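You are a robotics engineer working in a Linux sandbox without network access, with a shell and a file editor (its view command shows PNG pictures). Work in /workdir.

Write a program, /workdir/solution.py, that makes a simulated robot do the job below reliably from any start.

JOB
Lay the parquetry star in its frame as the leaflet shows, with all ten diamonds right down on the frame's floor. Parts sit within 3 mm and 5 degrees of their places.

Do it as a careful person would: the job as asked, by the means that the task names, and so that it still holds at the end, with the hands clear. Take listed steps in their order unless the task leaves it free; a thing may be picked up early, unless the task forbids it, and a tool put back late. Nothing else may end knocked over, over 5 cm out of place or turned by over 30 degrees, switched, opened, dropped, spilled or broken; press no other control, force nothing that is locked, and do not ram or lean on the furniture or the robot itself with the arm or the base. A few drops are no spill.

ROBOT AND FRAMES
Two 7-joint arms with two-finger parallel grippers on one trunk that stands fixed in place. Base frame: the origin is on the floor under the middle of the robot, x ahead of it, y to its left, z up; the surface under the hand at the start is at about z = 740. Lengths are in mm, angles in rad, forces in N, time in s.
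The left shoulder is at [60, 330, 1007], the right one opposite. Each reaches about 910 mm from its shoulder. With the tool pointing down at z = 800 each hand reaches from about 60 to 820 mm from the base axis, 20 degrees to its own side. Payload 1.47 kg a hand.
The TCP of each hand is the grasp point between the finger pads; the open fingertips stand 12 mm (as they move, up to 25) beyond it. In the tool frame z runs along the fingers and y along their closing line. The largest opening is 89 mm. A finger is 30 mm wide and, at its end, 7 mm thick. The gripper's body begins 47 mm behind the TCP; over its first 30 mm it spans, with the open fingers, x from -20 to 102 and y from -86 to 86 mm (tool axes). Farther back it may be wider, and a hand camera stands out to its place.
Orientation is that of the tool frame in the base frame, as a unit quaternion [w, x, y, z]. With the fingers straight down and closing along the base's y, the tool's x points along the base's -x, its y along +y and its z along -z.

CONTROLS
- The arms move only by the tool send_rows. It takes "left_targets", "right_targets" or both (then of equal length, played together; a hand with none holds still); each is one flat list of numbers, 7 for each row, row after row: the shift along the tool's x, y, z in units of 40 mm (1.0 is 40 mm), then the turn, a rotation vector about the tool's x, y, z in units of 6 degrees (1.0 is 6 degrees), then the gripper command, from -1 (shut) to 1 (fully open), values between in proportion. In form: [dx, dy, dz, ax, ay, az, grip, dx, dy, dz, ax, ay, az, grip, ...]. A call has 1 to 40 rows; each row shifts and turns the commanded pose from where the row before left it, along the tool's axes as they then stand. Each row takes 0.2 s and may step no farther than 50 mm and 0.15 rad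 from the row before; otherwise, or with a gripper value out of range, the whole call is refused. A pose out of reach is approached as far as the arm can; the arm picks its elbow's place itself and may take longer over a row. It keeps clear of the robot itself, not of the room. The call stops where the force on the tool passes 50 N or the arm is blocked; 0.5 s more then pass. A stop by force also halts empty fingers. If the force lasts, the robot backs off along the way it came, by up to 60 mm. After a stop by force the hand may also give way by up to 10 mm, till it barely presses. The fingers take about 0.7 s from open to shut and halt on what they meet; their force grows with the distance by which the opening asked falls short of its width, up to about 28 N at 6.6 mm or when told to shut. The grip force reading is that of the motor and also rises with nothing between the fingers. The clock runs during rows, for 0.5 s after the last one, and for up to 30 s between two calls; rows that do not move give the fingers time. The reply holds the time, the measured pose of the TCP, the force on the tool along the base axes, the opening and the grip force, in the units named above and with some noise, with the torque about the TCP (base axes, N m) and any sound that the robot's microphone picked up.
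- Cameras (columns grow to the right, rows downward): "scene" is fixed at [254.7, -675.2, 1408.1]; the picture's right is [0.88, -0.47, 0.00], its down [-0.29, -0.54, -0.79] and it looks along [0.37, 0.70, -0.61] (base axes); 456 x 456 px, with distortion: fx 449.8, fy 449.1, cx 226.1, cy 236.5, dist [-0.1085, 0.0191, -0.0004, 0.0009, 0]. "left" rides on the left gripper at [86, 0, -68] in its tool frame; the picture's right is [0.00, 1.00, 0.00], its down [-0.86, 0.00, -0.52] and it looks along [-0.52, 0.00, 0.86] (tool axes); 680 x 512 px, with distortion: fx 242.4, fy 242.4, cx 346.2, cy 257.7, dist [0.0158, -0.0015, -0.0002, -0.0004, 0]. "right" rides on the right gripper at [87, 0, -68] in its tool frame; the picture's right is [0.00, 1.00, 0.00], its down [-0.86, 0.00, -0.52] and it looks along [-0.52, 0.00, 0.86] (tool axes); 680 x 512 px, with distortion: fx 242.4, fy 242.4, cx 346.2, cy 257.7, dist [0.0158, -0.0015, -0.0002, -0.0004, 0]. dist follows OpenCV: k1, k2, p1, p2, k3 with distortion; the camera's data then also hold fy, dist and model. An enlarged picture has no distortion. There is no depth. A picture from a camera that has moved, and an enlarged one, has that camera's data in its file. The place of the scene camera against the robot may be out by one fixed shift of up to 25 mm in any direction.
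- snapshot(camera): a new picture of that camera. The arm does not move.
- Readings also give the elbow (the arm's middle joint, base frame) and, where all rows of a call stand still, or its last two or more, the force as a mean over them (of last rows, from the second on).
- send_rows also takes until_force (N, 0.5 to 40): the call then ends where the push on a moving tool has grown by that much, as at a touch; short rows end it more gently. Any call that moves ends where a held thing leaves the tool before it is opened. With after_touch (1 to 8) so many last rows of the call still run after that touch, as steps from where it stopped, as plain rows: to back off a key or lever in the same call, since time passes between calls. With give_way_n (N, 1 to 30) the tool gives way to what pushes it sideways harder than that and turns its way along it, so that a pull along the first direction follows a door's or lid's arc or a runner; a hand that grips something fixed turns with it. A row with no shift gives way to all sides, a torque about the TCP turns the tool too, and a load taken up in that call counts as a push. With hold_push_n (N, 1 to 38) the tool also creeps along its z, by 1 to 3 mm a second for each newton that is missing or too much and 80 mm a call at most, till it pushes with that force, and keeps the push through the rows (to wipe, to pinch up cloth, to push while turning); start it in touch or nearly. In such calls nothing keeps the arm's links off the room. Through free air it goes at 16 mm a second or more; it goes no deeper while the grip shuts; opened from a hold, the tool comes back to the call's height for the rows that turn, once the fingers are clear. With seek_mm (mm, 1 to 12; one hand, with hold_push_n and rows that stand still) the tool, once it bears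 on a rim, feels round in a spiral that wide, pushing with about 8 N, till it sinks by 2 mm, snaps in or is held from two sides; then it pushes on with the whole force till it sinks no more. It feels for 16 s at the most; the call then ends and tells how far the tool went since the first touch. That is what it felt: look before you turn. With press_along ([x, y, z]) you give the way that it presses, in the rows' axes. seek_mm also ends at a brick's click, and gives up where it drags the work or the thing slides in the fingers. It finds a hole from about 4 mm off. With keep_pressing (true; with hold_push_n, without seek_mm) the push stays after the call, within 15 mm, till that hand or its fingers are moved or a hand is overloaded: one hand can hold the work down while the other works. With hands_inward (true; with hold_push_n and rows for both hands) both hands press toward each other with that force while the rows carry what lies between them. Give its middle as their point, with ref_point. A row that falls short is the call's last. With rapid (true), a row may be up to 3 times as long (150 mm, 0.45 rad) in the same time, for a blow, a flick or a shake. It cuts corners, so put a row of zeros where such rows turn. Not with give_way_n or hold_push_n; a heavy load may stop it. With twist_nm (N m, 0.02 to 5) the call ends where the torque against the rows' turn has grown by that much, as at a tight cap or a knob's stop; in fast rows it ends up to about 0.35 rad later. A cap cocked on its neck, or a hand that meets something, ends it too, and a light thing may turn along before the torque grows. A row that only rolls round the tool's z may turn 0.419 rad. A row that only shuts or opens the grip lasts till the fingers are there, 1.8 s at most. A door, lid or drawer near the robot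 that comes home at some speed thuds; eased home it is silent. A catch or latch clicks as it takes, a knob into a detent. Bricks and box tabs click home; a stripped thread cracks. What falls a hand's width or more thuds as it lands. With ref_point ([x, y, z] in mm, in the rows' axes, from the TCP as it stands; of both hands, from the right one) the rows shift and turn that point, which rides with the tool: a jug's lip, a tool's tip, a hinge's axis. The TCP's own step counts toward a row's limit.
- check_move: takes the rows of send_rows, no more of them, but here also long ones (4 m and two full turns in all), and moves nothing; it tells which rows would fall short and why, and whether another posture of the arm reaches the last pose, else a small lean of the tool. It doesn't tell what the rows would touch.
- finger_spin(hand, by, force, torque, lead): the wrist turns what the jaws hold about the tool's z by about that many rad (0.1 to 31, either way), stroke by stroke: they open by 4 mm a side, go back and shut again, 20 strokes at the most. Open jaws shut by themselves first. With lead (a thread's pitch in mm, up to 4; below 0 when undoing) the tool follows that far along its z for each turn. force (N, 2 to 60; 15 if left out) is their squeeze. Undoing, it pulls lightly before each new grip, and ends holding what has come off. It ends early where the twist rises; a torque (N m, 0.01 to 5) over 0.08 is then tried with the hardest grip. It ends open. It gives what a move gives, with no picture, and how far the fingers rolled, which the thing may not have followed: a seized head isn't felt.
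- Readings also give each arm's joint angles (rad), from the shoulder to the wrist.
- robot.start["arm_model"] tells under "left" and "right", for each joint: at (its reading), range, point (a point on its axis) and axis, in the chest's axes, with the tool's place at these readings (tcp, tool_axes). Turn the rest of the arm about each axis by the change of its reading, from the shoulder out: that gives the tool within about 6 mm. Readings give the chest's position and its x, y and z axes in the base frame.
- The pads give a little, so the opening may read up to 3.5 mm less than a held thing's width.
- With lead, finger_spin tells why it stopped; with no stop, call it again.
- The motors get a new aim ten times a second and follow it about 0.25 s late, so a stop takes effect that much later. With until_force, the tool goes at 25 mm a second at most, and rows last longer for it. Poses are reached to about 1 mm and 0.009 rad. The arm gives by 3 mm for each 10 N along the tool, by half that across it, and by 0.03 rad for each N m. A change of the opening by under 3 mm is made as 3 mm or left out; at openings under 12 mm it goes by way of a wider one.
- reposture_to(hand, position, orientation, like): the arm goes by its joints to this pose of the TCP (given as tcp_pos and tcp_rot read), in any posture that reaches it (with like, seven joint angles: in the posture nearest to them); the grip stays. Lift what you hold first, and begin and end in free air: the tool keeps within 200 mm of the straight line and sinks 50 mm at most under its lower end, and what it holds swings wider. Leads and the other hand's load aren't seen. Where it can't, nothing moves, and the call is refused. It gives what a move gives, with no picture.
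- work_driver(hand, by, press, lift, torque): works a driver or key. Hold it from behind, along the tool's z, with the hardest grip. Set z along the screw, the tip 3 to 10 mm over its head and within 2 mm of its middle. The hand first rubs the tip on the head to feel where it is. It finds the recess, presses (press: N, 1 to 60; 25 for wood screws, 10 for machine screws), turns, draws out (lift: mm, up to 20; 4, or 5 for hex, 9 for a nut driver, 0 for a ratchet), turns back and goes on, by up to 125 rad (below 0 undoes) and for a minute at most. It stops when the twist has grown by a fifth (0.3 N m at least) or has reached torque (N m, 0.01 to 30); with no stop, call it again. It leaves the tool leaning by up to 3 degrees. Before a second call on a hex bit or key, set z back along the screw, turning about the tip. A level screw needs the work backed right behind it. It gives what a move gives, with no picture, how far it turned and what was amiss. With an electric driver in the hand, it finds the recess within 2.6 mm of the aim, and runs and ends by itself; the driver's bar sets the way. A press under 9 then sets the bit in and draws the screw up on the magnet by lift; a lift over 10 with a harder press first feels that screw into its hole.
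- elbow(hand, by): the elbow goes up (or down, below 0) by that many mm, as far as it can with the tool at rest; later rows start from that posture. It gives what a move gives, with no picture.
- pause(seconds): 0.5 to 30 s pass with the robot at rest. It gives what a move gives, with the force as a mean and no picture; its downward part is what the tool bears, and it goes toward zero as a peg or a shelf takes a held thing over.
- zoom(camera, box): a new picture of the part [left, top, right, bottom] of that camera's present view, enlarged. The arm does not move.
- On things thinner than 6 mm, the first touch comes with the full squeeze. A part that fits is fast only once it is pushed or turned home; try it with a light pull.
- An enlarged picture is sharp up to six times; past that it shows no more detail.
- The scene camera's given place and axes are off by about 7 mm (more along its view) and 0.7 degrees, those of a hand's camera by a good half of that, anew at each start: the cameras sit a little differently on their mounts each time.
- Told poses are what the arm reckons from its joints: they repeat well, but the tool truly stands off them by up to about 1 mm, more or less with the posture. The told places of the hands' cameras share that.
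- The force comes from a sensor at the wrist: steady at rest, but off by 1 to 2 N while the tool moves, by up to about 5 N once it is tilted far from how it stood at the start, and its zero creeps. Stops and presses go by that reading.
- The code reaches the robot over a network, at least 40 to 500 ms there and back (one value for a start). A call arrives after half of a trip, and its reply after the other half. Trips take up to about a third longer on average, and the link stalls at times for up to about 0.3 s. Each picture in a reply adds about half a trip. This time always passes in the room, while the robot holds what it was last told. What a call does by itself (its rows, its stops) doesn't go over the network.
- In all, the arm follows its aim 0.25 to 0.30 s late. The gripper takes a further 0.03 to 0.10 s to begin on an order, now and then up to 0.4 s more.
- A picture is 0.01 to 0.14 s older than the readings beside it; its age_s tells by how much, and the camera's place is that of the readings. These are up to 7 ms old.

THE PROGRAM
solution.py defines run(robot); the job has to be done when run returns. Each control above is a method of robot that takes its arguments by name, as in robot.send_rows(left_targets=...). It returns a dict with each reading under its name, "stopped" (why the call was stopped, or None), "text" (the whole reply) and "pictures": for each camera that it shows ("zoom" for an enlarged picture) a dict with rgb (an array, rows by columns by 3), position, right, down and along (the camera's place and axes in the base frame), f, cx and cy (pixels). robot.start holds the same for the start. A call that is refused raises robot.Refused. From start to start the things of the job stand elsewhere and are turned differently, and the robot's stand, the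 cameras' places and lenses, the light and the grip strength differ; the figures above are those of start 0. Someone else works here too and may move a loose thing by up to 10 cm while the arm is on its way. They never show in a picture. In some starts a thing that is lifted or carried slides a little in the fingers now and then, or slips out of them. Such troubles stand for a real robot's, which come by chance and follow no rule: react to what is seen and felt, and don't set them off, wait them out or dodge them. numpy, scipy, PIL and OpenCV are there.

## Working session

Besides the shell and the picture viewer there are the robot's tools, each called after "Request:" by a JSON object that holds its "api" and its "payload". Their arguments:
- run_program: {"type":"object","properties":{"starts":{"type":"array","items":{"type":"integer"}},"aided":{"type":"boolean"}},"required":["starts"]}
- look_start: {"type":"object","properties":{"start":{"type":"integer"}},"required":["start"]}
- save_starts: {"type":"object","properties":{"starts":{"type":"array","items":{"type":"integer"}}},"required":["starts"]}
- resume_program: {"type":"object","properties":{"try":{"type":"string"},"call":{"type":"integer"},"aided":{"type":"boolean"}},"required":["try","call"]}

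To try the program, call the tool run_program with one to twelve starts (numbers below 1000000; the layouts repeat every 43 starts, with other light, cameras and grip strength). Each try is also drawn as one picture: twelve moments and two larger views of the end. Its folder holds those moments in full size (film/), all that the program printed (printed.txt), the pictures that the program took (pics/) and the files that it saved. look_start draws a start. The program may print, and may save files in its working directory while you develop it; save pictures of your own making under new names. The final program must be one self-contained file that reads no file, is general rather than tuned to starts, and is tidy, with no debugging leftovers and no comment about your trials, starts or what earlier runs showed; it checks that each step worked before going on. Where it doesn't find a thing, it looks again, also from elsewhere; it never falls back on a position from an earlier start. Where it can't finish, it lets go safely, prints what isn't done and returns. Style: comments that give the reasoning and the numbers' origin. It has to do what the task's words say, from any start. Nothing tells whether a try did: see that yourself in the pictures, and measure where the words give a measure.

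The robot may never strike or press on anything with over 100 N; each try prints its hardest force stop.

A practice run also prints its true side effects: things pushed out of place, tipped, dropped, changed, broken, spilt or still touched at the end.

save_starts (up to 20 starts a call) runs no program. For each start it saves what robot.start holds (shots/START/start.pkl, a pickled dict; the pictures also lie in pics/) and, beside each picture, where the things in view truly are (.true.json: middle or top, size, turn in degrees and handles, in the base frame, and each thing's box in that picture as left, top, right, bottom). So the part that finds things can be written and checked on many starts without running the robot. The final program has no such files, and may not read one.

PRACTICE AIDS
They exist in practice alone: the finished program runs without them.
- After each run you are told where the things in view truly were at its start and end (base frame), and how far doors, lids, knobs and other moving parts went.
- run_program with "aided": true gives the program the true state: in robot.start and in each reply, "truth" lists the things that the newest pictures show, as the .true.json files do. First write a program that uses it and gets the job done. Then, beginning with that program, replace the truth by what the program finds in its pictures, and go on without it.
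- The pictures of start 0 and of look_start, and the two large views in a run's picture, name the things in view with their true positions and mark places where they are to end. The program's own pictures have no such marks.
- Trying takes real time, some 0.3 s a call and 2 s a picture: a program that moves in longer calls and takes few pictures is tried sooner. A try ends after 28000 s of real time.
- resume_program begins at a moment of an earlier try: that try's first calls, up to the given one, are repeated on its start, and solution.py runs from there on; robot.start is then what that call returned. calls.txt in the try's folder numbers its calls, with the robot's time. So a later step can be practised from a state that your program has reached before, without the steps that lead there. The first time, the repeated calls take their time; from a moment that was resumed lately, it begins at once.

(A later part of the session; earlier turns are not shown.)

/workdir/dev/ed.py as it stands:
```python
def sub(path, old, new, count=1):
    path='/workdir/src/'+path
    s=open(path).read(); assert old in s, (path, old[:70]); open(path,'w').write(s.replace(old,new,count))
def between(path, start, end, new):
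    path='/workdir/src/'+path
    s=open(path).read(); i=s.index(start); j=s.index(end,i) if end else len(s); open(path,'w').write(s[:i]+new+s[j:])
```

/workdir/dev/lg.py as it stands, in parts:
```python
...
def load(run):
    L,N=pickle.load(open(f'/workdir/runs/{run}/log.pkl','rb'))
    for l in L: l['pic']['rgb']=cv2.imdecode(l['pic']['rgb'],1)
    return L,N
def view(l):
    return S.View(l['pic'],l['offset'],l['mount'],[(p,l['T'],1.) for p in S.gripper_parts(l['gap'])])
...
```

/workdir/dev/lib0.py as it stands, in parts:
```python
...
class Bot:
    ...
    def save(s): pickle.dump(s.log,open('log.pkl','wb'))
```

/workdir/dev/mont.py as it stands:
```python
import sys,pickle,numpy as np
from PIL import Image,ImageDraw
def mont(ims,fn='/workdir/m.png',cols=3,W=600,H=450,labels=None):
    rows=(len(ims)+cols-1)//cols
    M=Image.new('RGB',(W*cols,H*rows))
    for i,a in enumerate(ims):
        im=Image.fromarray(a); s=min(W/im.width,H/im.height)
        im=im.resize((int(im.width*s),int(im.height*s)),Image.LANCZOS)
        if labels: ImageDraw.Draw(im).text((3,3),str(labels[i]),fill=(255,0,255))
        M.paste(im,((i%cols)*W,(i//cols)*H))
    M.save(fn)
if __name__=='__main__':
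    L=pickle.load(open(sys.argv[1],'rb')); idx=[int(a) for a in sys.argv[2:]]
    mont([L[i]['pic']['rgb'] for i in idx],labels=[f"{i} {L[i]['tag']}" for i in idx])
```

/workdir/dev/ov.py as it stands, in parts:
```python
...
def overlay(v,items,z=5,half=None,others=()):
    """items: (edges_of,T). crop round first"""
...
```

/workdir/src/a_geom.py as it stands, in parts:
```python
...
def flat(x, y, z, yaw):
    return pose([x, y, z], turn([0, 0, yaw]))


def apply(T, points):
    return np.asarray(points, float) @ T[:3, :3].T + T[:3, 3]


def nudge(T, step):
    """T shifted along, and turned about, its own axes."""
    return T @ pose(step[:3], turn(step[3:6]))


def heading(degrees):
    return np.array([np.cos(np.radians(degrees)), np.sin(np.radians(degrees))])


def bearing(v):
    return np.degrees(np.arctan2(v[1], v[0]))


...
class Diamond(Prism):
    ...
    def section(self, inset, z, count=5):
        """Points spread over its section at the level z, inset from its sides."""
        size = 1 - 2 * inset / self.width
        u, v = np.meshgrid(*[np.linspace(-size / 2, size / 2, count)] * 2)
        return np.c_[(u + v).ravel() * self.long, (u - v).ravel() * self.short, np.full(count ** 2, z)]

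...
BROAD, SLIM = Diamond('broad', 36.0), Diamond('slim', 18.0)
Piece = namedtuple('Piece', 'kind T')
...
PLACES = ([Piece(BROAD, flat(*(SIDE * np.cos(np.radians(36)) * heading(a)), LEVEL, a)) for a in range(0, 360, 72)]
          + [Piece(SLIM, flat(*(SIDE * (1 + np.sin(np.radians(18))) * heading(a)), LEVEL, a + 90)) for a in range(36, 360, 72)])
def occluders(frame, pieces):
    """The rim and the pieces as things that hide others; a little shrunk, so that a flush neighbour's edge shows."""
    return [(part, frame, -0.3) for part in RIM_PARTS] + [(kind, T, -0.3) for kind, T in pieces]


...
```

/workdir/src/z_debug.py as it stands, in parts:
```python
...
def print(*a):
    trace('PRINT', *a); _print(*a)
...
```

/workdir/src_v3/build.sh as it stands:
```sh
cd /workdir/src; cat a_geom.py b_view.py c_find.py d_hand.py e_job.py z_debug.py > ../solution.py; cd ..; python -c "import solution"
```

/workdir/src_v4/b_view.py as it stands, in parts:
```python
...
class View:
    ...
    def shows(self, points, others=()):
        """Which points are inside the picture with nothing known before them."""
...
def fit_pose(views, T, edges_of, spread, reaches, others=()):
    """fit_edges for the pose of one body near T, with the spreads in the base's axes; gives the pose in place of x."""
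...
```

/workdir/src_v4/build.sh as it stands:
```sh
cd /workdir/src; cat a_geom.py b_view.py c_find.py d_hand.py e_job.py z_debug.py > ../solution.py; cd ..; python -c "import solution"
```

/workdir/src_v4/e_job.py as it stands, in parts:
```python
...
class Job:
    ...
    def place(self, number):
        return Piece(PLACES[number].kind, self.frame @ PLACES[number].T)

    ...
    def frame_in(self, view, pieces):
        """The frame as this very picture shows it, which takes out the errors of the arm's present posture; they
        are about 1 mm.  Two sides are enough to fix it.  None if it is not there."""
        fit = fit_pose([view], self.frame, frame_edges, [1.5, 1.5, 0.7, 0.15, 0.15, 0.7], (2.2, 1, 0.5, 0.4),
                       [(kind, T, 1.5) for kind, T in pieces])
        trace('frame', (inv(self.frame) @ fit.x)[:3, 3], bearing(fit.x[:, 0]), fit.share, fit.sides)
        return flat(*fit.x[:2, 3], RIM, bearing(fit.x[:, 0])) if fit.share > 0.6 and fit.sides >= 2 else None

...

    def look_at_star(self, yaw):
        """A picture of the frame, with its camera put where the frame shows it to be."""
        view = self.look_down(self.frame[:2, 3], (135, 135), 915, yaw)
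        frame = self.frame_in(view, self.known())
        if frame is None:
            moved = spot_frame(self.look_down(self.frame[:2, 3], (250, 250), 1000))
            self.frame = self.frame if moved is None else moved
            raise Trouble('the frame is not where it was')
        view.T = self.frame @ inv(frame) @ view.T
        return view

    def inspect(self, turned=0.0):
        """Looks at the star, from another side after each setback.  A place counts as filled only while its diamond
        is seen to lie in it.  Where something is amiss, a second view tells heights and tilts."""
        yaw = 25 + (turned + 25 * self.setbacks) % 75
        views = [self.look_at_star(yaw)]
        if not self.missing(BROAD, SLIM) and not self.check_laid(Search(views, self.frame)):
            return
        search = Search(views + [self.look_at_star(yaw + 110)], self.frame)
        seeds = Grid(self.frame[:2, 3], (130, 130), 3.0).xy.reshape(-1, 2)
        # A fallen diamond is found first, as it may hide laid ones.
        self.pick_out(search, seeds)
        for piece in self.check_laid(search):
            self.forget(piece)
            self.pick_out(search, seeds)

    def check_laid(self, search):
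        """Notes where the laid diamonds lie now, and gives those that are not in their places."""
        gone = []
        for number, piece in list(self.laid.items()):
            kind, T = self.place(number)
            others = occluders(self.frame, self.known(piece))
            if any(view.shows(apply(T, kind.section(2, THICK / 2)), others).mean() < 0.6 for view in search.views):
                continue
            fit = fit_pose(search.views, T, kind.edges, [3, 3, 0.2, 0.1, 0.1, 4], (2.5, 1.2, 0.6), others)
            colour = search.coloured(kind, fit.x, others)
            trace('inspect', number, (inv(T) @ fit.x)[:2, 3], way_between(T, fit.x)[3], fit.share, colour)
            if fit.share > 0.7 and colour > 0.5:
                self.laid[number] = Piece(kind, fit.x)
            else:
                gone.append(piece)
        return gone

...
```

```bash
cd /workdir && awk '{c=substr($1,2)+0} c>=200 && c<=216 || c>=355 && c<=372 || c>=430' runs/028_start54/trace.txt | cut -c1-170; grep " cal " runs/028_start*/trace.txt | cut -c6-140
```

```text
c203 p26 settled [-0.5 -0.9 -0.8 0.2 -0.2 0.2] [-0.4 0.3 0.2]
c204 p26 down 5 False [-0.6 0.2 6.5 0.2 -0.2 0.2] 7.12 [-0.4 0.3 0.1]
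c207 p26 way 1 25.06 134.62
c210 p26 press 5 True [0.0 0.0] -0.00
c211 p26 way 1 26.83 25.28
c213 p27 frame [-0.2 0.8 -0.1] -0.69 1.00 18
c213 p27 inspect 0 [1.8 0.2] 0.38 0.86 1.00
c213 p27 inspect 1 [0.3 -0.3] 0.26 1.00 1.00
c213 p27 inspect 2 [1.0 -0.1] 0.16 1.00 1.00
c213 p27 inspect 3 [0.6 -1.4] 0.65 1.00 1.00
c213 p27 inspect 4 [-0.5 -0.0] 0.23 0.99 1.00
c213 p27 inspect 5 [1.0 0.1] 0.70 1.00 1.00
c213 p27 coax 0 [677.5 -1.6 761.0] 0.01 [-1.8 -0.2 -0.4]
c214 p27 way 1 17.97 25.41
c355 p42 way 1 27.51 151.41
c358 p42 press 9 True [0.0 0.0] -0.20
c359 p42 way 1 27.74 25.28
c361 p43 frame [0.8 0.0 0.1] -0.01 1.00 11
c361 p43 inspect 1 [1.2 -0.2] 0.25 1.00 1.00
c361 p43 inspect 2 [0.8 -0.3] -0.33 1.00 1.00
c361 p43 inspect 3 [0.9 0.3] -0.29 0.75 1.00
c361 p43 inspect 4 [1.0 0.1] -0.38 1.00 1.00
c361 p43 inspect 5 [0.1 0.0] 0.18 0.99 1.00
c361 p43 inspect 0 [1.9 -0.2] 0.18 0.78 1.00
c361 p43 inspect 6 [-0.8 0.1] 0.37 1.00 1.00
c361 p43 inspect 7 [1.6 0.4] -0.94 0.99 1.00
c361 p43 inspect 8 [-0.2 0.0] -0.01 1.00 1.00
c361 p43 inspect 9 [-0.7 -0.1] -0.22 0.98 1.00
c361 p43 coax 0 [677.5 -2.1 761.0] 0.02 [-1.9 0.2 -0.2]
c362 p43 way 1 19.65 25.44
c365 p43 press 0 True [-1.9 0.2] 0.00
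c368 p43 press 0 True [0.0 0.0] -0.20
c369 p43 way 1 22.79 25.28
c371 p44 frame [0.9 -0.1 -0.0] 0.01 1.00 11
c371 p44 inspect 1 [1.5 -0.1] 0.13 0.92 1.00
c371 p44 inspect 2 [1.0 -0.1] -0.49 1.00 1.00
c371 p44 inspect 3 [0.7 0.1] -0.12 1.00 1.00
c371 p44 inspect 4 [1.0 0.0] -0.43 1.00 1.00
c371 p44 inspect 5 [0.1 -0.0] 0.01 0.99 1.00
c371 p44 inspect 6 [-0.6 -0.1] -0.04 0.99 1.00
c371 p44 inspect 7 [1.6 0.4] -1.02 0.99 1.00
c371 p44 inspect 8 [-0.3 0.1] -0.03 1.00 1.00
c371 p44 inspect 9 [-0.8 -0.1] -0.24 0.98 1.00
c371 p44 inspect 0 [1.9 -0.1] -0.02 0.78 1.00
c371 p44 coax 0 [677.5 -2.0 761.0] 0.01 [-1.9 0.2 0.0]
c372 p44 way 1 19.64 25.45
c431 p54 frame [0.3 0.1 0.2] 0.06 1.00 10
c431 p54 loose ()
c431 p54 inspect 2 [1.3 0.4] -0.68 0.98 1.00
c431 p54 inspect 3 [0.8 -0.3] -0.44 1.00 1.00
c431 p54 inspect 4 [0.9 -0.1] 0.18 1.00 1.00
c431 p54 inspect 5 [0.1 -0.2] 0.10 0.99 1.00
c431 p54 inspect 6 [0.1 -0.5] 0.01 1.00 1.00
c431 p54 inspect 7 [0.6 -0.2] -0.31 1.00 1.00
c431 p54 inspect 8 [-0.3 0.1] -0.07 0.99 1.00
c431 p54 inspect 9 [-0.5 -0.2] -0.22 0.99 1.00
c431 p54 inspect 1 [2.0 0.2] 0.09 0.77 1.00
c431 p54 inspect 0 [1.9 -0.2] 0.45 0.77 1.00
c431 p54 coax 1 [648.6 38.9 761.0] 0.01 [-0.5 -2.0 -0.1]
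c432 p54 way 1 24.15 135.73
c435 p54 press 1 True [-0.5 -2.0] 0.10
c438 p54 press 1 True [0.0 0.0] -0.20
c439 p54 way 1 27.27 25.28
c441 p55 frame [0.9 -0.3 0.2] 0.03 1.00 10
c441 p55 inspect 2 [1.1 0.5] -0.61 0.92 1.00
c441 p55 inspect 3 [0.5 -0.1] -0.44 1.00 1.00
c441 p55 inspect 4 [1.3 -0.0] -0.24 1.00 1.00
c441 p55 inspect 5 [0.1 -0.2] 0.03 0.99 1.00
c441 p55 inspect 6 [0.5 -0.5] 0.22 1.00 1.00
c441 p55 inspect 7 [1.5 0.0] -0.70 1.00 1.00
c441 p55 inspect 8 [-0.2 0.0] 0.02 1.00 1.00
c441 p55 inspect 9 [-0.6 -0.2] -0.23 1.00 1.00
c441 p55 inspect 0 [2.1 -0.0] -0.23 0.55 1.00
c441 p55 inspect 1 [1.4 -0.4] 0.39 0.79 1.00
c441 p55 way 1 36.28 31.08
c443 p56 frame [0.2 0.2 0.1] 0.05 1.00 10
c443 p56 loose ()
c443 p56 inspect 2 [1.2 0.4] -0.66 0.96 1.00
c443 p56 inspect 3 [0.7 -0.3] -0.45 1.00 1.00
c443 p56 inspect 4 [1.1 0.0] 0.16 0.99 1.00
c443 p56 inspect 5 [0.1 -0.2] 0.08 0.99 1.00
c443 p56 inspect 6 [0.5 -0.5] 0.19 1.00 1.00
c443 p56 inspect 7 [0.6 -0.2] -0.25 1.00 1.00
c443 p56 inspect 8 [-0.2 0.1] -0.03 0.99 1.00
c443 p56 inspect 9 [-0.5 -0.2] -0.24 0.99 1.00
c443 p56 inspect 0 [1.9 -0.0] 0.02 0.57 1.00
c443 p56 inspect 1 [0.1 0.3] -1.33 0.87 1.00
c443 p56 confirm broad [675.8 -1.7 762.8] 0.24 0.89 8 0.85 1.00 True
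c443 p56 confirm broad [675.8 -1.7 762.9] 0.24 0.90 8 0.85 1.00 True
c443 p56 loose ((broad [676.0 -2.0 763.0] 0))
c443 p56 coax 0 [675.8 -1.7 762.9] 0.24 [-0.1 -0.2 0.8]
c444 p56 way 1 20.74 119.53
c447 p56 press 0 True [-0.1 -0.2] -0.20
c450 p56 press 0 True [0.0 0.0] 0.00
c451 p56 way 1 24.10 25.28
c453 p57 frame [0.9 -0.0 0.2] 0.03 1.00 10
c453 p57 inspect 2 [1.1 0.5] -0.61 0.97 1.00
c453 p57 inspect 3 [0.7 -0.1] -0.38 1.00 1.00
c453 p57 inspect 4 [1.4 -0.0] -0.40 0.99 1.00
c453 p57 inspect 5 [0.1 -0.2] 0.04 0.99 1.00
c453 p57 inspect 6 [0.6 -0.6] 0.27 1.00 1.00
c453 p57 inspect 7 [1.4 -0.0] -0.60 1.00 1.00
c453 p57 inspect 8 [-0.2 0.0] -0.03 1.00 1.00
c453 p57 inspect 9 [-0.6 -0.2] -0.24 0.99 1.00
c453 p57 inspect 1 [1.4 -0.4] 0.35 0.85 1.00
c453 p57 inspect 0 [2.1 -0.0] -0.03 0.67 1.00
c453 p57 way 1 36.28 31.08
c455 p58 frame [0.3 0.1 0.2] 0.06 1.00 10
c455 p58 loose ()
c455 p58 inspect 2 [1.2 0.4] -0.65 0.97 1.00
c455 p58 inspect 3 [0.8 -0.2] -0.50 1.00 1.00
c455 p58 inspect 4 [0.9 -0.3] 0.33 0.98 1.00
c455 p58 inspect 5 [0.1 -0.2] 0.07 1.00 1.00
c455 p58 inspect 6 [0.4 -0.5] 0.26 1.00 1.00
c455 p58 inspect 7 [0.6 -0.2] -0.31 1.00 1.00
c455 p58 inspect 8 [-0.2 0.1] -0.07 0.99 1.00
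c455 p58 inspect 9 [-0.6 -0.2] -0.24 0.99 1.00
c455 p58 inspect 1 [1.1 -0.6] -0.25 0.82 1.00
c455 p58 inspect 0 [0.6 -1.2] -0.62 0.78 1.00
c457 p58 PRINT The star is laid.
c457 p58 cpu 39.22
028_start43/trace.txt:c14 p3 cal [3.7 -2.9 -8.2 0.0 0.2 0.5] [-7.4 4.9] 0.98
028_start43/trace.txt:c27 p7 cal [-6.5 0.8 -4.4 0.2 0.5 -0.2] [0.6 2.1] 1.00
028_start44/trace.txt:c14 p3 cal [4.3 -1.1 -4.3 0.1 -0.3 0.7] [-5.6 1.0] 0.98
028_start44/trace.txt:c27 p7 cal [4.8 3.8 -0.5 -0.1 -0.1 -0.5] [0.4 1.2] 0.98
028_start45/trace.txt:c16 p3 cal [2.0 -1.3 8.9 0.4 0.1 -0.2] [-0.1 3.0] 0.97
028_start45/trace.txt:c29 p7 cal [-2.2 0.5 8.9 0.0 -0.3 0.8] [0.2 -2.2] 0.97
028_start46/trace.txt:c16 p3 cal [0.0 0.8 -0.7 0.2 0.2 0.3] [-2.0 1.6] 1.00
028_start46/trace.txt:c31 p7 cal [-1.9 -0.4 2.0 -0.5 -0.4 0.5] [-1.3 -1.6] 1.00
028_start47/trace.txt:c15 p3 cal [5.0 0.8 9.4 0.1 -0.1 0.1] [3.8 5.4] 1.00
028_start47/trace.txt:c28 p7 cal [-0.4 -3.1 -1.0 -0.1 -0.3 -0.4] [1.4 -0.9] 0.98
028_start48/trace.txt:c15 p3 cal [-2.7 -1.8 3.8 0.3 0.1 0.3] [-0.7 -2.0] 0.98
028_start48/trace.txt:c28 p7 cal [-2.0 -0.3 0.7 -0.2 -0.1 -0.2] [1.2 -0.0] 0.99
028_start49/trace.txt:c15 p3 cal [0.6 1.6 -4.4 0.1 0.2 -0.3] [-1.0 2.0] 0.99
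028_start49/trace.txt:c30 p7 cal [-0.3 -4.5 -1.5 -0.7 0.3 -0.4] [-0.0 0.6] 1.00
028_start50/trace.txt:c14 p3 cal [-6.1 -0.3 10.0 0.1 0.3 0.6] [4.4 -2.3] 0.98
028_start50/trace.txt:c27 p7 cal [1.4 -1.1 -10.8 0.1 0.1 0.6] [2.0 0.2] 0.97
028_start51/trace.txt:c14 p3 cal [-4.9 5.8 2.2 -0.1 0.3 -0.4] [6.6 -1.3] 0.99
028_start51/trace.txt:c27 p7 cal [-1.0 -0.6 -1.6 0.0 0.4 -0.7] [1.3 0.5] 0.98
028_start52/trace.txt:c14 p3 cal [-4.3 0.9 2.7 -0.3 -0.0 0.3] [4.8 -2.7] 0.98
028_start52/trace.txt:c27 p7 cal [2.4 -0.0 2.3 0.1 0.2 0.1] [-1.7 -1.7] 0.99
028_start53/trace.txt:c14 p3 cal [0.3 -2.2 -8.8 0.1 -0.3 -0.4] [-6.5 -3.7] 0.99
028_start53/trace.txt:c29 p7 cal [2.0 0.3 -0.2 -0.1 0.0 0.1] [0.5 -1.7] 0.99
028_start54/trace.txt:c14 p3 cal [4.4 0.3 -3.0 -0.5 -0.5 0.2] [1.6 1.4] 0.99
028_start54/trace.txt:c30 p7 cal [-4.8 0.2 1.3 -0.1 0.5 0.3] [-0.8 2.0] 0.99
```

```bash
cd /workdir && awk '{c=substr($1,2)+0} c>=288 && c<=324' runs/028_start49/trace.txt | grep -v inspect | cut -c1-170; sed -n 300,312p runs/028_start49/calls.txt | cut -c1-250; cat dev/ov.py; cat dev/lg.py
```

```text
c288 p38 way 1 79.39 47.76
c291 p38 press 8 True [0.0 0.0] -0.00
c292 p38 way 1 22.52 25.27
c294 p39 frame [0.6 -0.6 -0.3] 0.25 1.00 13
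c295 p39 lay 9 right 31.10 [632.8 -256.9 778.9 -7.2 -0.1 0.0] [687.8 10.8 789.5 -108.0 0.0 0.0]
c295 p39 way 1 31.59 14.44
c297 p40 confirm slim [633.0 -258.3 750.1] 0.06 1.00 4 0.94 1.00 True
c301 p40 gripped 28.80 [-0.1 -0.1 0.2 0.2 -0.1 -0.1] 6.50
c302 p40 way 1 6.51 21.01
c304 p41 held [0.2 -0.3 0.1 -0.0 -0.1 -0.4] 1.00 4 0.99
c304 p41 frame [0.0 -0.3 -0.1] 0.35 1.00 5
c307 p41 STOPPED stopped in row 1 (right hand): the held thing left the tool; the commanded pose is now the measured one
c307 p41 PRINT Trying again: the diamond slipped out of the fingers
c308 p41 way 1 7.35 50.48
c310 p42 frame [-1.5 -0.1 -0.1] -0.20 0.87 15
c310 p42 way 1 18.80 56.26
c312 p43 frame [-1.8 0.5 0.0] -0.12 0.93 13
c312 p43 confirm slim [686.4 9.7 760.6] 0.05 0.99 8 0.87 1.00 True
c312 p43 confirm slim [619.2 -14.0 779.5] 0.06 0.46 8 0.69 0.67 True
c312 p43 confirm slim [687.9 89.2 776.2] 0.18 0.61 8 0.69 1.00 False
c312 p43 confirm slim [568.3 52.9 778.0] 0.15 0.48 8 0.70 1.00 False
c312 p43 confirm slim [616.6 -10.9 779.5] 0.14 0.52 8 0.56 0.83 True
c312 p43 confirm slim [568.3 52.9 778.0] 0.15 0.48 8 0.70 1.00 False
c312 p43 confirm slim [684.9 13.2 780.1] 0.05 0.57 8 0.59 0.83 True
c312 p43 confirm slim [687.2 23.4 779.8] 0.02 0.61 8 0.57 0.83 True
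c312 p43 confirm slim [686.2 91.3 781.6] 0.02 0.56 8 0.64 0.97 True
c312 p43 confirm slim [603.2 -3.7 780.1] 0.04 0.50 8 0.60 0.92 True
c312 p43 confirm slim [684.5 12.3 779.6] 0.05 0.55 8 0.60 0.83 True
c312 p43 confirm slim [613.8 111.5 780.7] 0.03 0.41 8 0.54 0.83 True
c312 p43 confirm slim [672.1 16.7 779.9] 0.05 0.45 8 0.41 0.69 True
c312 p43 confirm slim [688.5 24.7 780.0] 0.05 0.54 8 0.46 0.83 True
c312 p43 confirm slim [607.7 -3.0 779.8] 0.11 0.48 8 0.54 0.89 True
c312 p43 loose ((slim [686.0 10.0 761.0] 0))
c312 p43 coax 9 [686.4 9.7 760.6] 0.05 [1.5 1.1 0.7]
c313 p43 way 1 6.45 155.18
c316 p43 press 9 True [1.5 1.1] -0.10
c319 p43 press 9 True [0.0 0.0] 0.00
c320 p43 way 1 6.03 50.48
c322 p44 frame [-1.8 -0.1 -0.2] -0.21 1.00 13
c324 p44 PRINT The star is laid.
c324 p44 cpu 27.61
300 472.2 s send_rows
301 473.2 s send_rows
302 474.8 s send_rows
303 478.2 s send_rows
304 478.2 s zoom
305 479.3 s send_rows
306 481.2 s send_rows
307 481.9 s send_rows
308 483.0 s send_rows
309 486.2 s send_rows
310 486.3 s zoom
311 490.0 s send_rows
312 490.0 s zoom
from lg import *
def overlay(v,items,z=5,half=None,others=()):
    """items: (edges_of,T). crop round first"""
    im=cv2.resize(v.rgb,None,fx=z,fy=z,interpolation=cv2.INTER_CUBIC).clip(0,255).astype(np.uint8); U=[]
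    for E,T in items:
        P,D,Sl,_=S.edge_points(E(S.apply(S.inv(T),v.eye))); ok=v.shows(S.apply(T,P),others); P,D,Sl=P[ok],D[ok],Sl[ok]
        if not len(P): continue
        u=v.project(S.apply(T,P)); U.append(u)
        f,n,st,sc=v.find_edges(S.apply(T,P),D@T[:3,:3].T,0.5+np.linalg.norm(Sl,axis=1))
        for a,b,s in zip(u,f,st):
            cv2.circle(im,tuple(((a+.5)*z).astype(int)),1,(255,0,0),-1)
            if s>S.FAINT: cv2.circle(im,tuple(((b+.5)*z).astype(int)),1,(0,255,0),-1)
    if half:
        c=(U[0].mean(0)*z).astype(int); h=int(half*z); im=im[max(c[1]-h,0):c[1]+h,max(c[0]-h,0):c[0]+h]
    return im
import sys,pickle,cv2,numpy as np
sys.path[:0]=['/workdir','/workdir/dev']
import solution as S
from mont import mont
np.set_printoptions(precision=2,suppress=True,linewidth=200)
def load(run):
    L,N=pickle.load(open(f'/workdir/runs/{run}/log.pkl','rb'))
    for l in L: l['pic']['rgb']=cv2.imdecode(l['pic']['rgb'],1)
    return L,N
def view(l):
    return S.View(l['pic'],l['offset'],l['mount'],[(p,l['T'],1.) for p in S.gripper_parts(l['gap'])])
if __name__=='__main__':
    L,N=load(sys.argv[1])
    if len(sys.argv)==2:
        print(' '.join(f"{i}:{l['h'][0]}:{l['tag']}" for i,l in enumerate(L)))
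    else:
        idx=[int(a) for a in sys.argv[2:]]; n=len(idx); c=min(n,3 if n>4 else 2)
        mont([L[i]['pic']['rgb'] for i in idx],cols=c,W=500 if n>4 else 680,H=377 if n>4 else 513,labels=[f"{i} {L[i]['tag']}" for i in idx])
```

```bash
cd /workdir && cat > dev/t28.py <<'EOF'
from ov import *
L,N=load('028_start54')
ims=[]
for i in (27,43,56):
    l=L[i]; v=view(l); F=l['frame']
    fit=S.fit_pose([v],F,S.frame_edges,[1.5,1.5,.7,.15,.15,.7],(2.2,1,.5,.4),[(k,F@T,1.5) for k,T in S.PLACES])
    fr=S.flat(*fit.x[:2,3],S.RIM,S.bearing(fit.x[:,0])); v.T=F@S.inv(fr)@v.T
    others=S.occluders(F,[S.Piece(k,F@T) for k,T in S.PLACES[1:(6 if i==27 else 10)]])
    ims.append(overlay(v,[(S.BROAD.edges,F@S.PLACES[0].T)],z=3,half=105,others=others))
cv2.imwrite('/workdir/m.png',np.hstack(ims)[...,::-1])
EOF
cd dev && python t28.py; cd ..; cat runs/02[3468]_*/trace.txt | awk '$3=="frame"{print $(NF-1)}' | sort -n | uniq -c | head -40 | tr '\n' ';'
```

```text
      2 0.84;      4 0.86;      5 0.87;      3 0.88;     10 0.89;     11 0.90;      6 0.91;     10 0.92;     19 0.93;     16 0.94;     13 0.95;     12 0.96;     11 0.97;     15 0.98;     48 0.99;    803 1.00;
```

View /workdir/m.png

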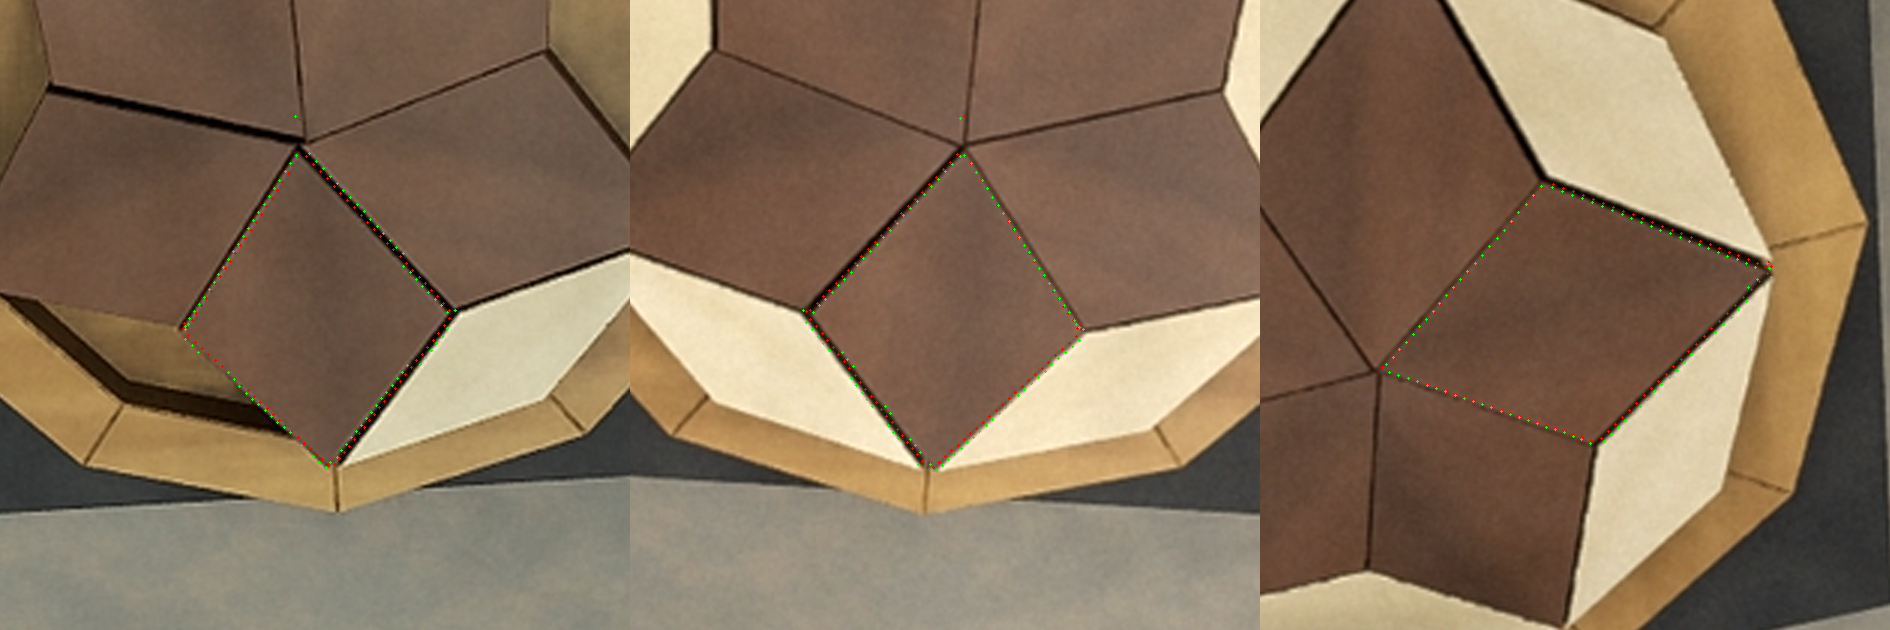

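```bash
cd /workdir && nproc && cat > dev/t29.py <<'EOF'
from lg import *
import glob
from multiprocessing import Pool
def work(d):
    L,N=load(d.split('/')[-1]); out=[]
    old=int(d.split('/')[-1][:3])<28
    PL=[S.Piece(k,S.flat(0,0,0,-36*old)@T) for k,T in S.PLACES]
    for i,l in enumerate(L):
        if l['tag']!='inspect' or not l['truth']: continue
        tr=l['truth']; fs=[t for t in tr if 'frame' in t['name']]
        if not fs: continue
        f=np.array(fs[0]['centre'][:2]); v=view(l); F=l['frame']
        laid={n:S.Piece(PL[n].kind,T) for n,T in l['laid'].items()}
        loose=[S.Piece(S.BROAD if k=='broad' else S.SLIM,T) for k,T in l['loose']]
        fit=S.fit_pose([v],F,S.frame_edges,[1.5,1.5,.7,.15,.15,.7],(2.2,1,.5,.4),[(k,T,1.5) for k,T in list(laid.values())+loose])
        fr=S.flat(*fit.x[:2,3],S.RIM,S.bearing(fit.x[:,0])); v.T=F@S.inv(fr)@v.T
        for n,p in laid.items():
            kind,T=PL[n].kind,F@PL[n].T
            others=S.occluders(F,[q for q in list(laid.values())+loose if q is not p])
            if v.shows(S.apply(T,kind.section(2,10)),others).mean()<.6: continue
            c=[t for t in tr if t['name'].startswith(kind.name)]
            b=min(c,key=lambda t:np.linalg.norm(t['centre'][:2]-f-PL[n].T[:2,3]))
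            e=b['centre'][:2]-f-PL[n].T[:2,3]
            if np.linalg.norm(e)>6 or b['centre'][2]>762: continue
            row=[int(d.split('start')[-1]),i,n,*e]
            for reaches in ((2.5,1.2,.6),(.9,.6,.6)):
                fit=S.fit_pose([v],T,kind.edges,[3,3,.2,.1,.1,4],reaches,others)
                row+=[*(S.inv(F)@fit.x)[:2,3]-PL[n].T[:2,3],fit.share,fit.weight]
            out.append(row)
    return out
if __name__=='__main__':
    with Pool(4) as p: R=np.array(sum(p.map(work,sorted(glob.glob('/workdir/runs/02[468]_*'))),[]))
    np.save('/workdir/dev/t29.npy',R)
EOF
cd dev && time OMP_NUM_THREADS=1 python t29.py && python - <<'EOF'
import numpy as np
np.set_printoptions(precision=2,suppress=True,linewidth=200)
R=np.load('t29.npy'); t=R[:,3:5]; W=R[:,5:9]; Nn=R[:,9:13]; print(len(R))
n=lambda a:np.linalg.norm(a,axis=1)
def rep(name,x):
    e=n(x-t); print(name,'rms',np.sqrt((e**2).mean()).round(3),'>1.3:',(e>1.3).sum(),'>1.6',(e>1.6).sum(),'alarms',(n(x)>1.8).sum(),'false(true<1.3)',((n(x)>1.8)&(n(t)<1.3)).sum(),'missed(true>2.3)',((n(x)<1.8)&(n(t)>2.3)).sum(),'of',(n(t)>2.3).sum())
rep('wide',W[:,:2]); rep('narrow',Nn[:,:2])
for m in (0,0.03,0.08):
  rep('share %.2f'%m,np.where((Nn[:,2]>W[:,2]+m)[:,None],Nn[:,:2],W[:,:2]))
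  rep('weight %.2f'%m,np.where((Nn[:,3]>W[:,3]+m)[:,None],Nn[:,:2],W[:,:2]))
print(R[n(t)>2.0])
EOF
```

```text
2
2414
wide rms 0.937 >1.3: 343 >1.6 155 alarms 37 false(true<1.3) 21 missed(true>2.3) 0 of 2
narrow rms 0.945 >1.3: 338 >1.6 162 alarms 22 false(true<1.3) 13 missed(true>2.3) 0 of 2
share 0.00 rms 0.89 >1.3: 299 >1.6 122 alarms 22 false(true<1.3) 12 missed(true>2.3) 0 of 2
weight 0.00 rms 0.888 >1.3: 295 >1.6 123 alarms 25 false(true<1.3) 12 missed(true>2.3) 0 of 2
share 0.03 rms 0.901 >1.3: 314 >1.6 133 alarms 26 false(true<1.3) 13 missed(true>2.3) 0 of 2
weight 0.03 rms 0.893 >1.3: 305 >1.6 127 alarms 26 false(true<1.3) 13 missed(true>2.3) 0 of 2
share 0.08 rms 0.907 >1.3: 322 >1.6 136 alarms 28 false(true<1.3) 15 missed(true>2.3) 0 of 2
weight 0.08 rms 0.899 >1.3: 314 >1.6 128 alarms 27 false(true<1.3) 14 missed(true>2.3) 0 of 2
[[26.   20.    3.    0.45  2.    0.63  1.27  0.93  0.93  1.04  0.48  0.92  0.81]
 [26.   23.    3.    0.45  2.    1.83  1.    0.98  0.85  1.01  0.38  1.    0.82]
 [42.   46.    7.    1.95  0.53  1.57  0.7   1.    0.79  1.57  0.68  1.    0.8 ]
 [42.   48.    7.    1.95  0.53 -0.81 -1.35  0.52  0.64 -0.82 -1.36  0.53  0.66]
 [42.   49.    7.    1.95  0.53  1.66  0.71  1.    1.    1.66  0.71  1.    1.  ]
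 [42.   55.    7.    1.95  0.53 -0.96 -1.43  0.52  0.64 -0.97 -1.44  0.52  0.64]
 [42.   56.    7.    1.95  0.53  1.85  0.69  1.    1.    1.86  0.71  1.    1.  ]
 [43.   21.    2.    1.73  1.22  1.53 -0.76  0.78  0.76  1.53 -0.75  0.79  0.76]
 [44.   23.    3.   -1.27  1.78 -1.49  1.1   0.98  0.92 -0.21 -0.49  0.7   0.49]
 [46.   19.    2.    1.73  1.22  1.3   1.2   1.    0.95 -0.34  1.12  0.84  0.65]
 [46.   22.    2.    1.73  1.22  1.23  1.3   1.    0.96 -0.07 -0.1   0.77  0.55]
 [46.   27.    2.    1.73  1.22  1.18  1.11  0.99  0.94 -0.72 -0.04  0.7   0.46]
 [48.   35.    7.    1.45  2.    0.36 -1.97  0.51  0.58  0.19 -1.98  0.52  0.62]
 [48.   36.    7.    1.45  2.    1.26  2.19  1.    1.    0.1  -1.91  0.68  0.63]]
real	1m11.098s
user	2m10.272s
sys	0m1.360s
```

```bash
cd /workdir && cat > dev/t30.py <<'EOF'
from lg import *
import glob
from multiprocessing import Pool
def work(d):
    L,N=load(d.split('/')[-1]); out=[]; rng=np.random.default_rng(1)
    for i,l in enumerate(L):
        if l['tag'] not in('inspect','lay') : continue
        v=view(l); F=l['frame']
        P=[(S.PLACES[n].kind,T,1.5) for n,T in l['laid'].items()]+[(S.BROAD if k=='broad' else S.SLIM,T,1.5) for k,T in l['loose']]
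        if l['held']: P.append((S.BROAD if l['held'][0]=='broad' else S.SLIM,l['T']@l['held'][1],1.5))
        ref=S.fit_pose([v],F,S.frame_edges,[1.5,1.5,.7,.15,.15,.7],(2.2,1,.5,.4),P)
        for r in (0,2,3.5,5,7):
            G=S.nudge(F,[*(r*S.heading(rng.uniform(0,360))),0,0,0,rng.normal(0,r/6+1e-9)])
            a=S.fit_pose([v],G,S.frame_edges,[1.5,1.5,.7,.15,.15,.7],(2.2,1,.5,.4),P)
            b=S.fit_pose([v],G,S.frame_edges,[4,4,.7,.15,.15,1.5],(6,3,1.5,.7,.4),P)
            out.append([l['tag']=='lay',r,np.linalg.norm((a.x-ref.x)[:2,3]),a.share,np.linalg.norm((b.x-ref.x)[:2,3]),b.share,ref.sides,np.linalg.norm((ref.x-F)[:2,3])])
    return out
if __name__=='__main__':
    with Pool(2) as p: R=np.array(sum(p.map(work,sorted(glob.glob('/workdir/runs/028_*'))[::2]),[]))
    print('shift seen: pct',np.percentile(R[:,7],[50,90,99,100]))
    for lay in (0,1):
        for r in (0,2,3.5,5,7):
            Q=R[(R[:,0]==lay)&(R[:,1]==r)]
            pick=Q[:,5]>Q[:,3]+.03; e=np.where(pick,Q[:,4],Q[:,2]); s=np.where(pick,Q[:,5],Q[:,3])
            print(lay,r,len(Q),'old: none',(Q[:,3]<=.6).sum(),'wrong',((Q[:,3]>.6)&(Q[:,2]>.7)).sum(),'| new: none',(s<=.6).sum(),'wrong',((s>.6)&(e>.7)).sum(), 'max',e[s>.6].max().round(2), 'shares of wrong',s[(s>.6)&(e>.7)][:8])
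EOF
cd dev && time OMP_NUM_THREADS=1 python t30.py
```

```text
shift seen: pct [0.55 1.27 1.81 1.89]
0 0 62 old: none 0 wrong 0 | new: none 0 wrong 0 max 0.0 shares of wrong []
0 2 62 old: none 0 wrong 0 | new: none 0 wrong 0 max 0.01 shares of wrong []
0 3.5 62 old: none 5 wrong 0 | new: none 0 wrong 0 max 0.02 shares of wrong []
0 5 62 old: none 58 wrong 0 | new: none 0 wrong 0 max 0.01 shares of wrong []
0 7 62 old: none 60 wrong 2 | new: none 1 wrong 0 max 0.01 shares of wrong []
1 0 63 old: none 0 wrong 0 | new: none 0 wrong 0 max 0.0 shares of wrong []
1 2 63 old: none 1 wrong 4 | new: none 0 wrong 1 max 0.77 shares of wrong [1.]
1 3.5 63 old: none 12 wrong 16 | new: none 0 wrong 2 max 0.85 shares of wrong [1.   0.97]
1 5 63 old: none 38 wrong 16 | new: none 0 wrong 3 max 1.67 shares of wrong [0.68 0.98 0.97]
1 7 63 old: none 46 wrong 17 | new: none 0 wrong 3 max 10.64 shares of wrong [0.83 0.62 0.76]
real	0m43.850s
user	1m18.529s
sys	0m0.425s
```

```bash
cd /workdir && PYTHONPATH=dev python - <<'EOF'
from ed import *
sub('e_job.py','''        fit = fit_pose([view], self.frame, frame_edges, [1.5, 1.5, 0.7, 0.15, 0.15, 0.7], (2.2, 1, 0.5, 0.4),
                       [(kind, T, 1.5) for kind, T in pieces])
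''','''        others = [(kind, T, 1.5) for kind, T in pieces]
        fit = fit_pose([view], self.frame, frame_edges, [1.5, 1.5, 0.7, 0.15, 0.15, 0.7], (2.2, 1, 0.5, 0.4), others)
        if fit.share < 0.97:
            # It is loose on its mat, and may have been pushed a little.
            pushed = fit_pose([view], self.frame, frame_edges, [4, 4, 0.7, 0.15, 0.15, 1.5], (6, 3, 1.5, 0.7, 0.4), others)
            fit = pushed if pushed.share > fit.share + 0.03 else fit
''')
sub('e_job.py','''    def look_at_star(self, yaw):
        """A picture of the frame, with its camera put where the frame shows it to be."""
''','''    def look_at_star(self, yaw, first):
        """A picture of the frame, with its camera put where the frame shows it to be.  A shift of over 2 mm is more
        than the arm's error, so the first picture of a set takes that as the frame's new place."""
''')
sub('e_job.py','''        view.T = self.frame @ inv(frame) @ view.T
''','''        if first and norm((frame - self.frame)[:2, 3]) > 2:
            self.frame = frame
        view.T = self.frame @ inv(frame) @ view.T
''')
sub('e_job.py','views = [self.look_at_star(yaw)]','views = [self.look_at_star(yaw, True)]')
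sub('e_job.py','[self.look_at_star(yaw + 110)]','[self.look_at_star(yaw + 110, False)]')
sub('e_job.py','''            fit = fit_pose(search.views, T, kind.edges, [3, 3, 0.2, 0.1, 0.1, 4], (2.5, 1.2, 0.6), others)
''','''            # A wide search may catch the far side of a joint, a narrow one may miss a shifted diamond.
            fit = max((fit_pose(search.views, T, kind.edges, [3, 3, 0.2, 0.1, 0.1, 4], reaches, others)
                       for reaches in ((2.5, 1.2, 0.6), (0.9, 0.6, 0.6))), key=lambda fit: fit.weight)
''')
EOF
sh src/build.sh; awk '{c=substr($1,2)+0} c>=270 && c<=296' runs/028_start51/trace.txt | grep -v " inspect " | cut -c1-170
```

```text
c272 p35 press 8 True [0.0 0.0] -0.10
c273 p35 way 1 113.52 25.31
c275 p36 frame [-0.3 -0.6 -0.4] 0.39 1.00 13
c275 p36 PRINT Trying again: no slim diamond can be taken
c275 p36 way top
c277 p37 confirm slim [681.6 -385.7 749.4] 0.31 1.00 4 0.98 1.00 True
c277 p37 loose ((slim [682.0 -386.0 749.0] 0))
c278 p37 slide right 39.49 [682.1 -391.4 787.4 -84.2 -20.0 -0.0] ((-10 10) (-20 20) (-30 30) (-40 40))
c278 p37 way 1 80.65 52.93
c280 p38 confirm slim [681.3 -385.8 750.0] 0.55 1.00 4 0.92 1.00 True
c284 p38 way 1 114.75 51.62
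c286 p39 confirm slim [645.0 -348.7 749.4] 0.25 1.00 4 0.97 1.00 True
c286 p39 loose ((slim [645.0 -349.0 749.0] 0))
c287 p39 lay 9 right 11.95 [645.0 -348.6 777.9 -156.4 -0.1 -0.2] [637.7 -88.5 789.5 -107.5 0.0 0.0]
c287 p39 way 1 116.17 57.04
c289 p40 confirm slim [645.5 -348.7 749.9] 0.35 1.00 4 0.95 1.00 True
c293 p40 gripped 28.80 [-0.2 -0.0 0.0 -0.0 0.2 -0.2] 6.50
c294 p40 way 1 94.28 130.22
c296 p41 held [-0.5 1.0 0.0 -0.0 -0.1 -0.9] 1.00 4 0.97
c296 p41 held [-0.6 1.0 0.2 -0.0 -0.6 -0.8] 1.00 4 0.97
c296 p41 frame [0.4 -1.0 0.0] 0.46 1.00 5
```

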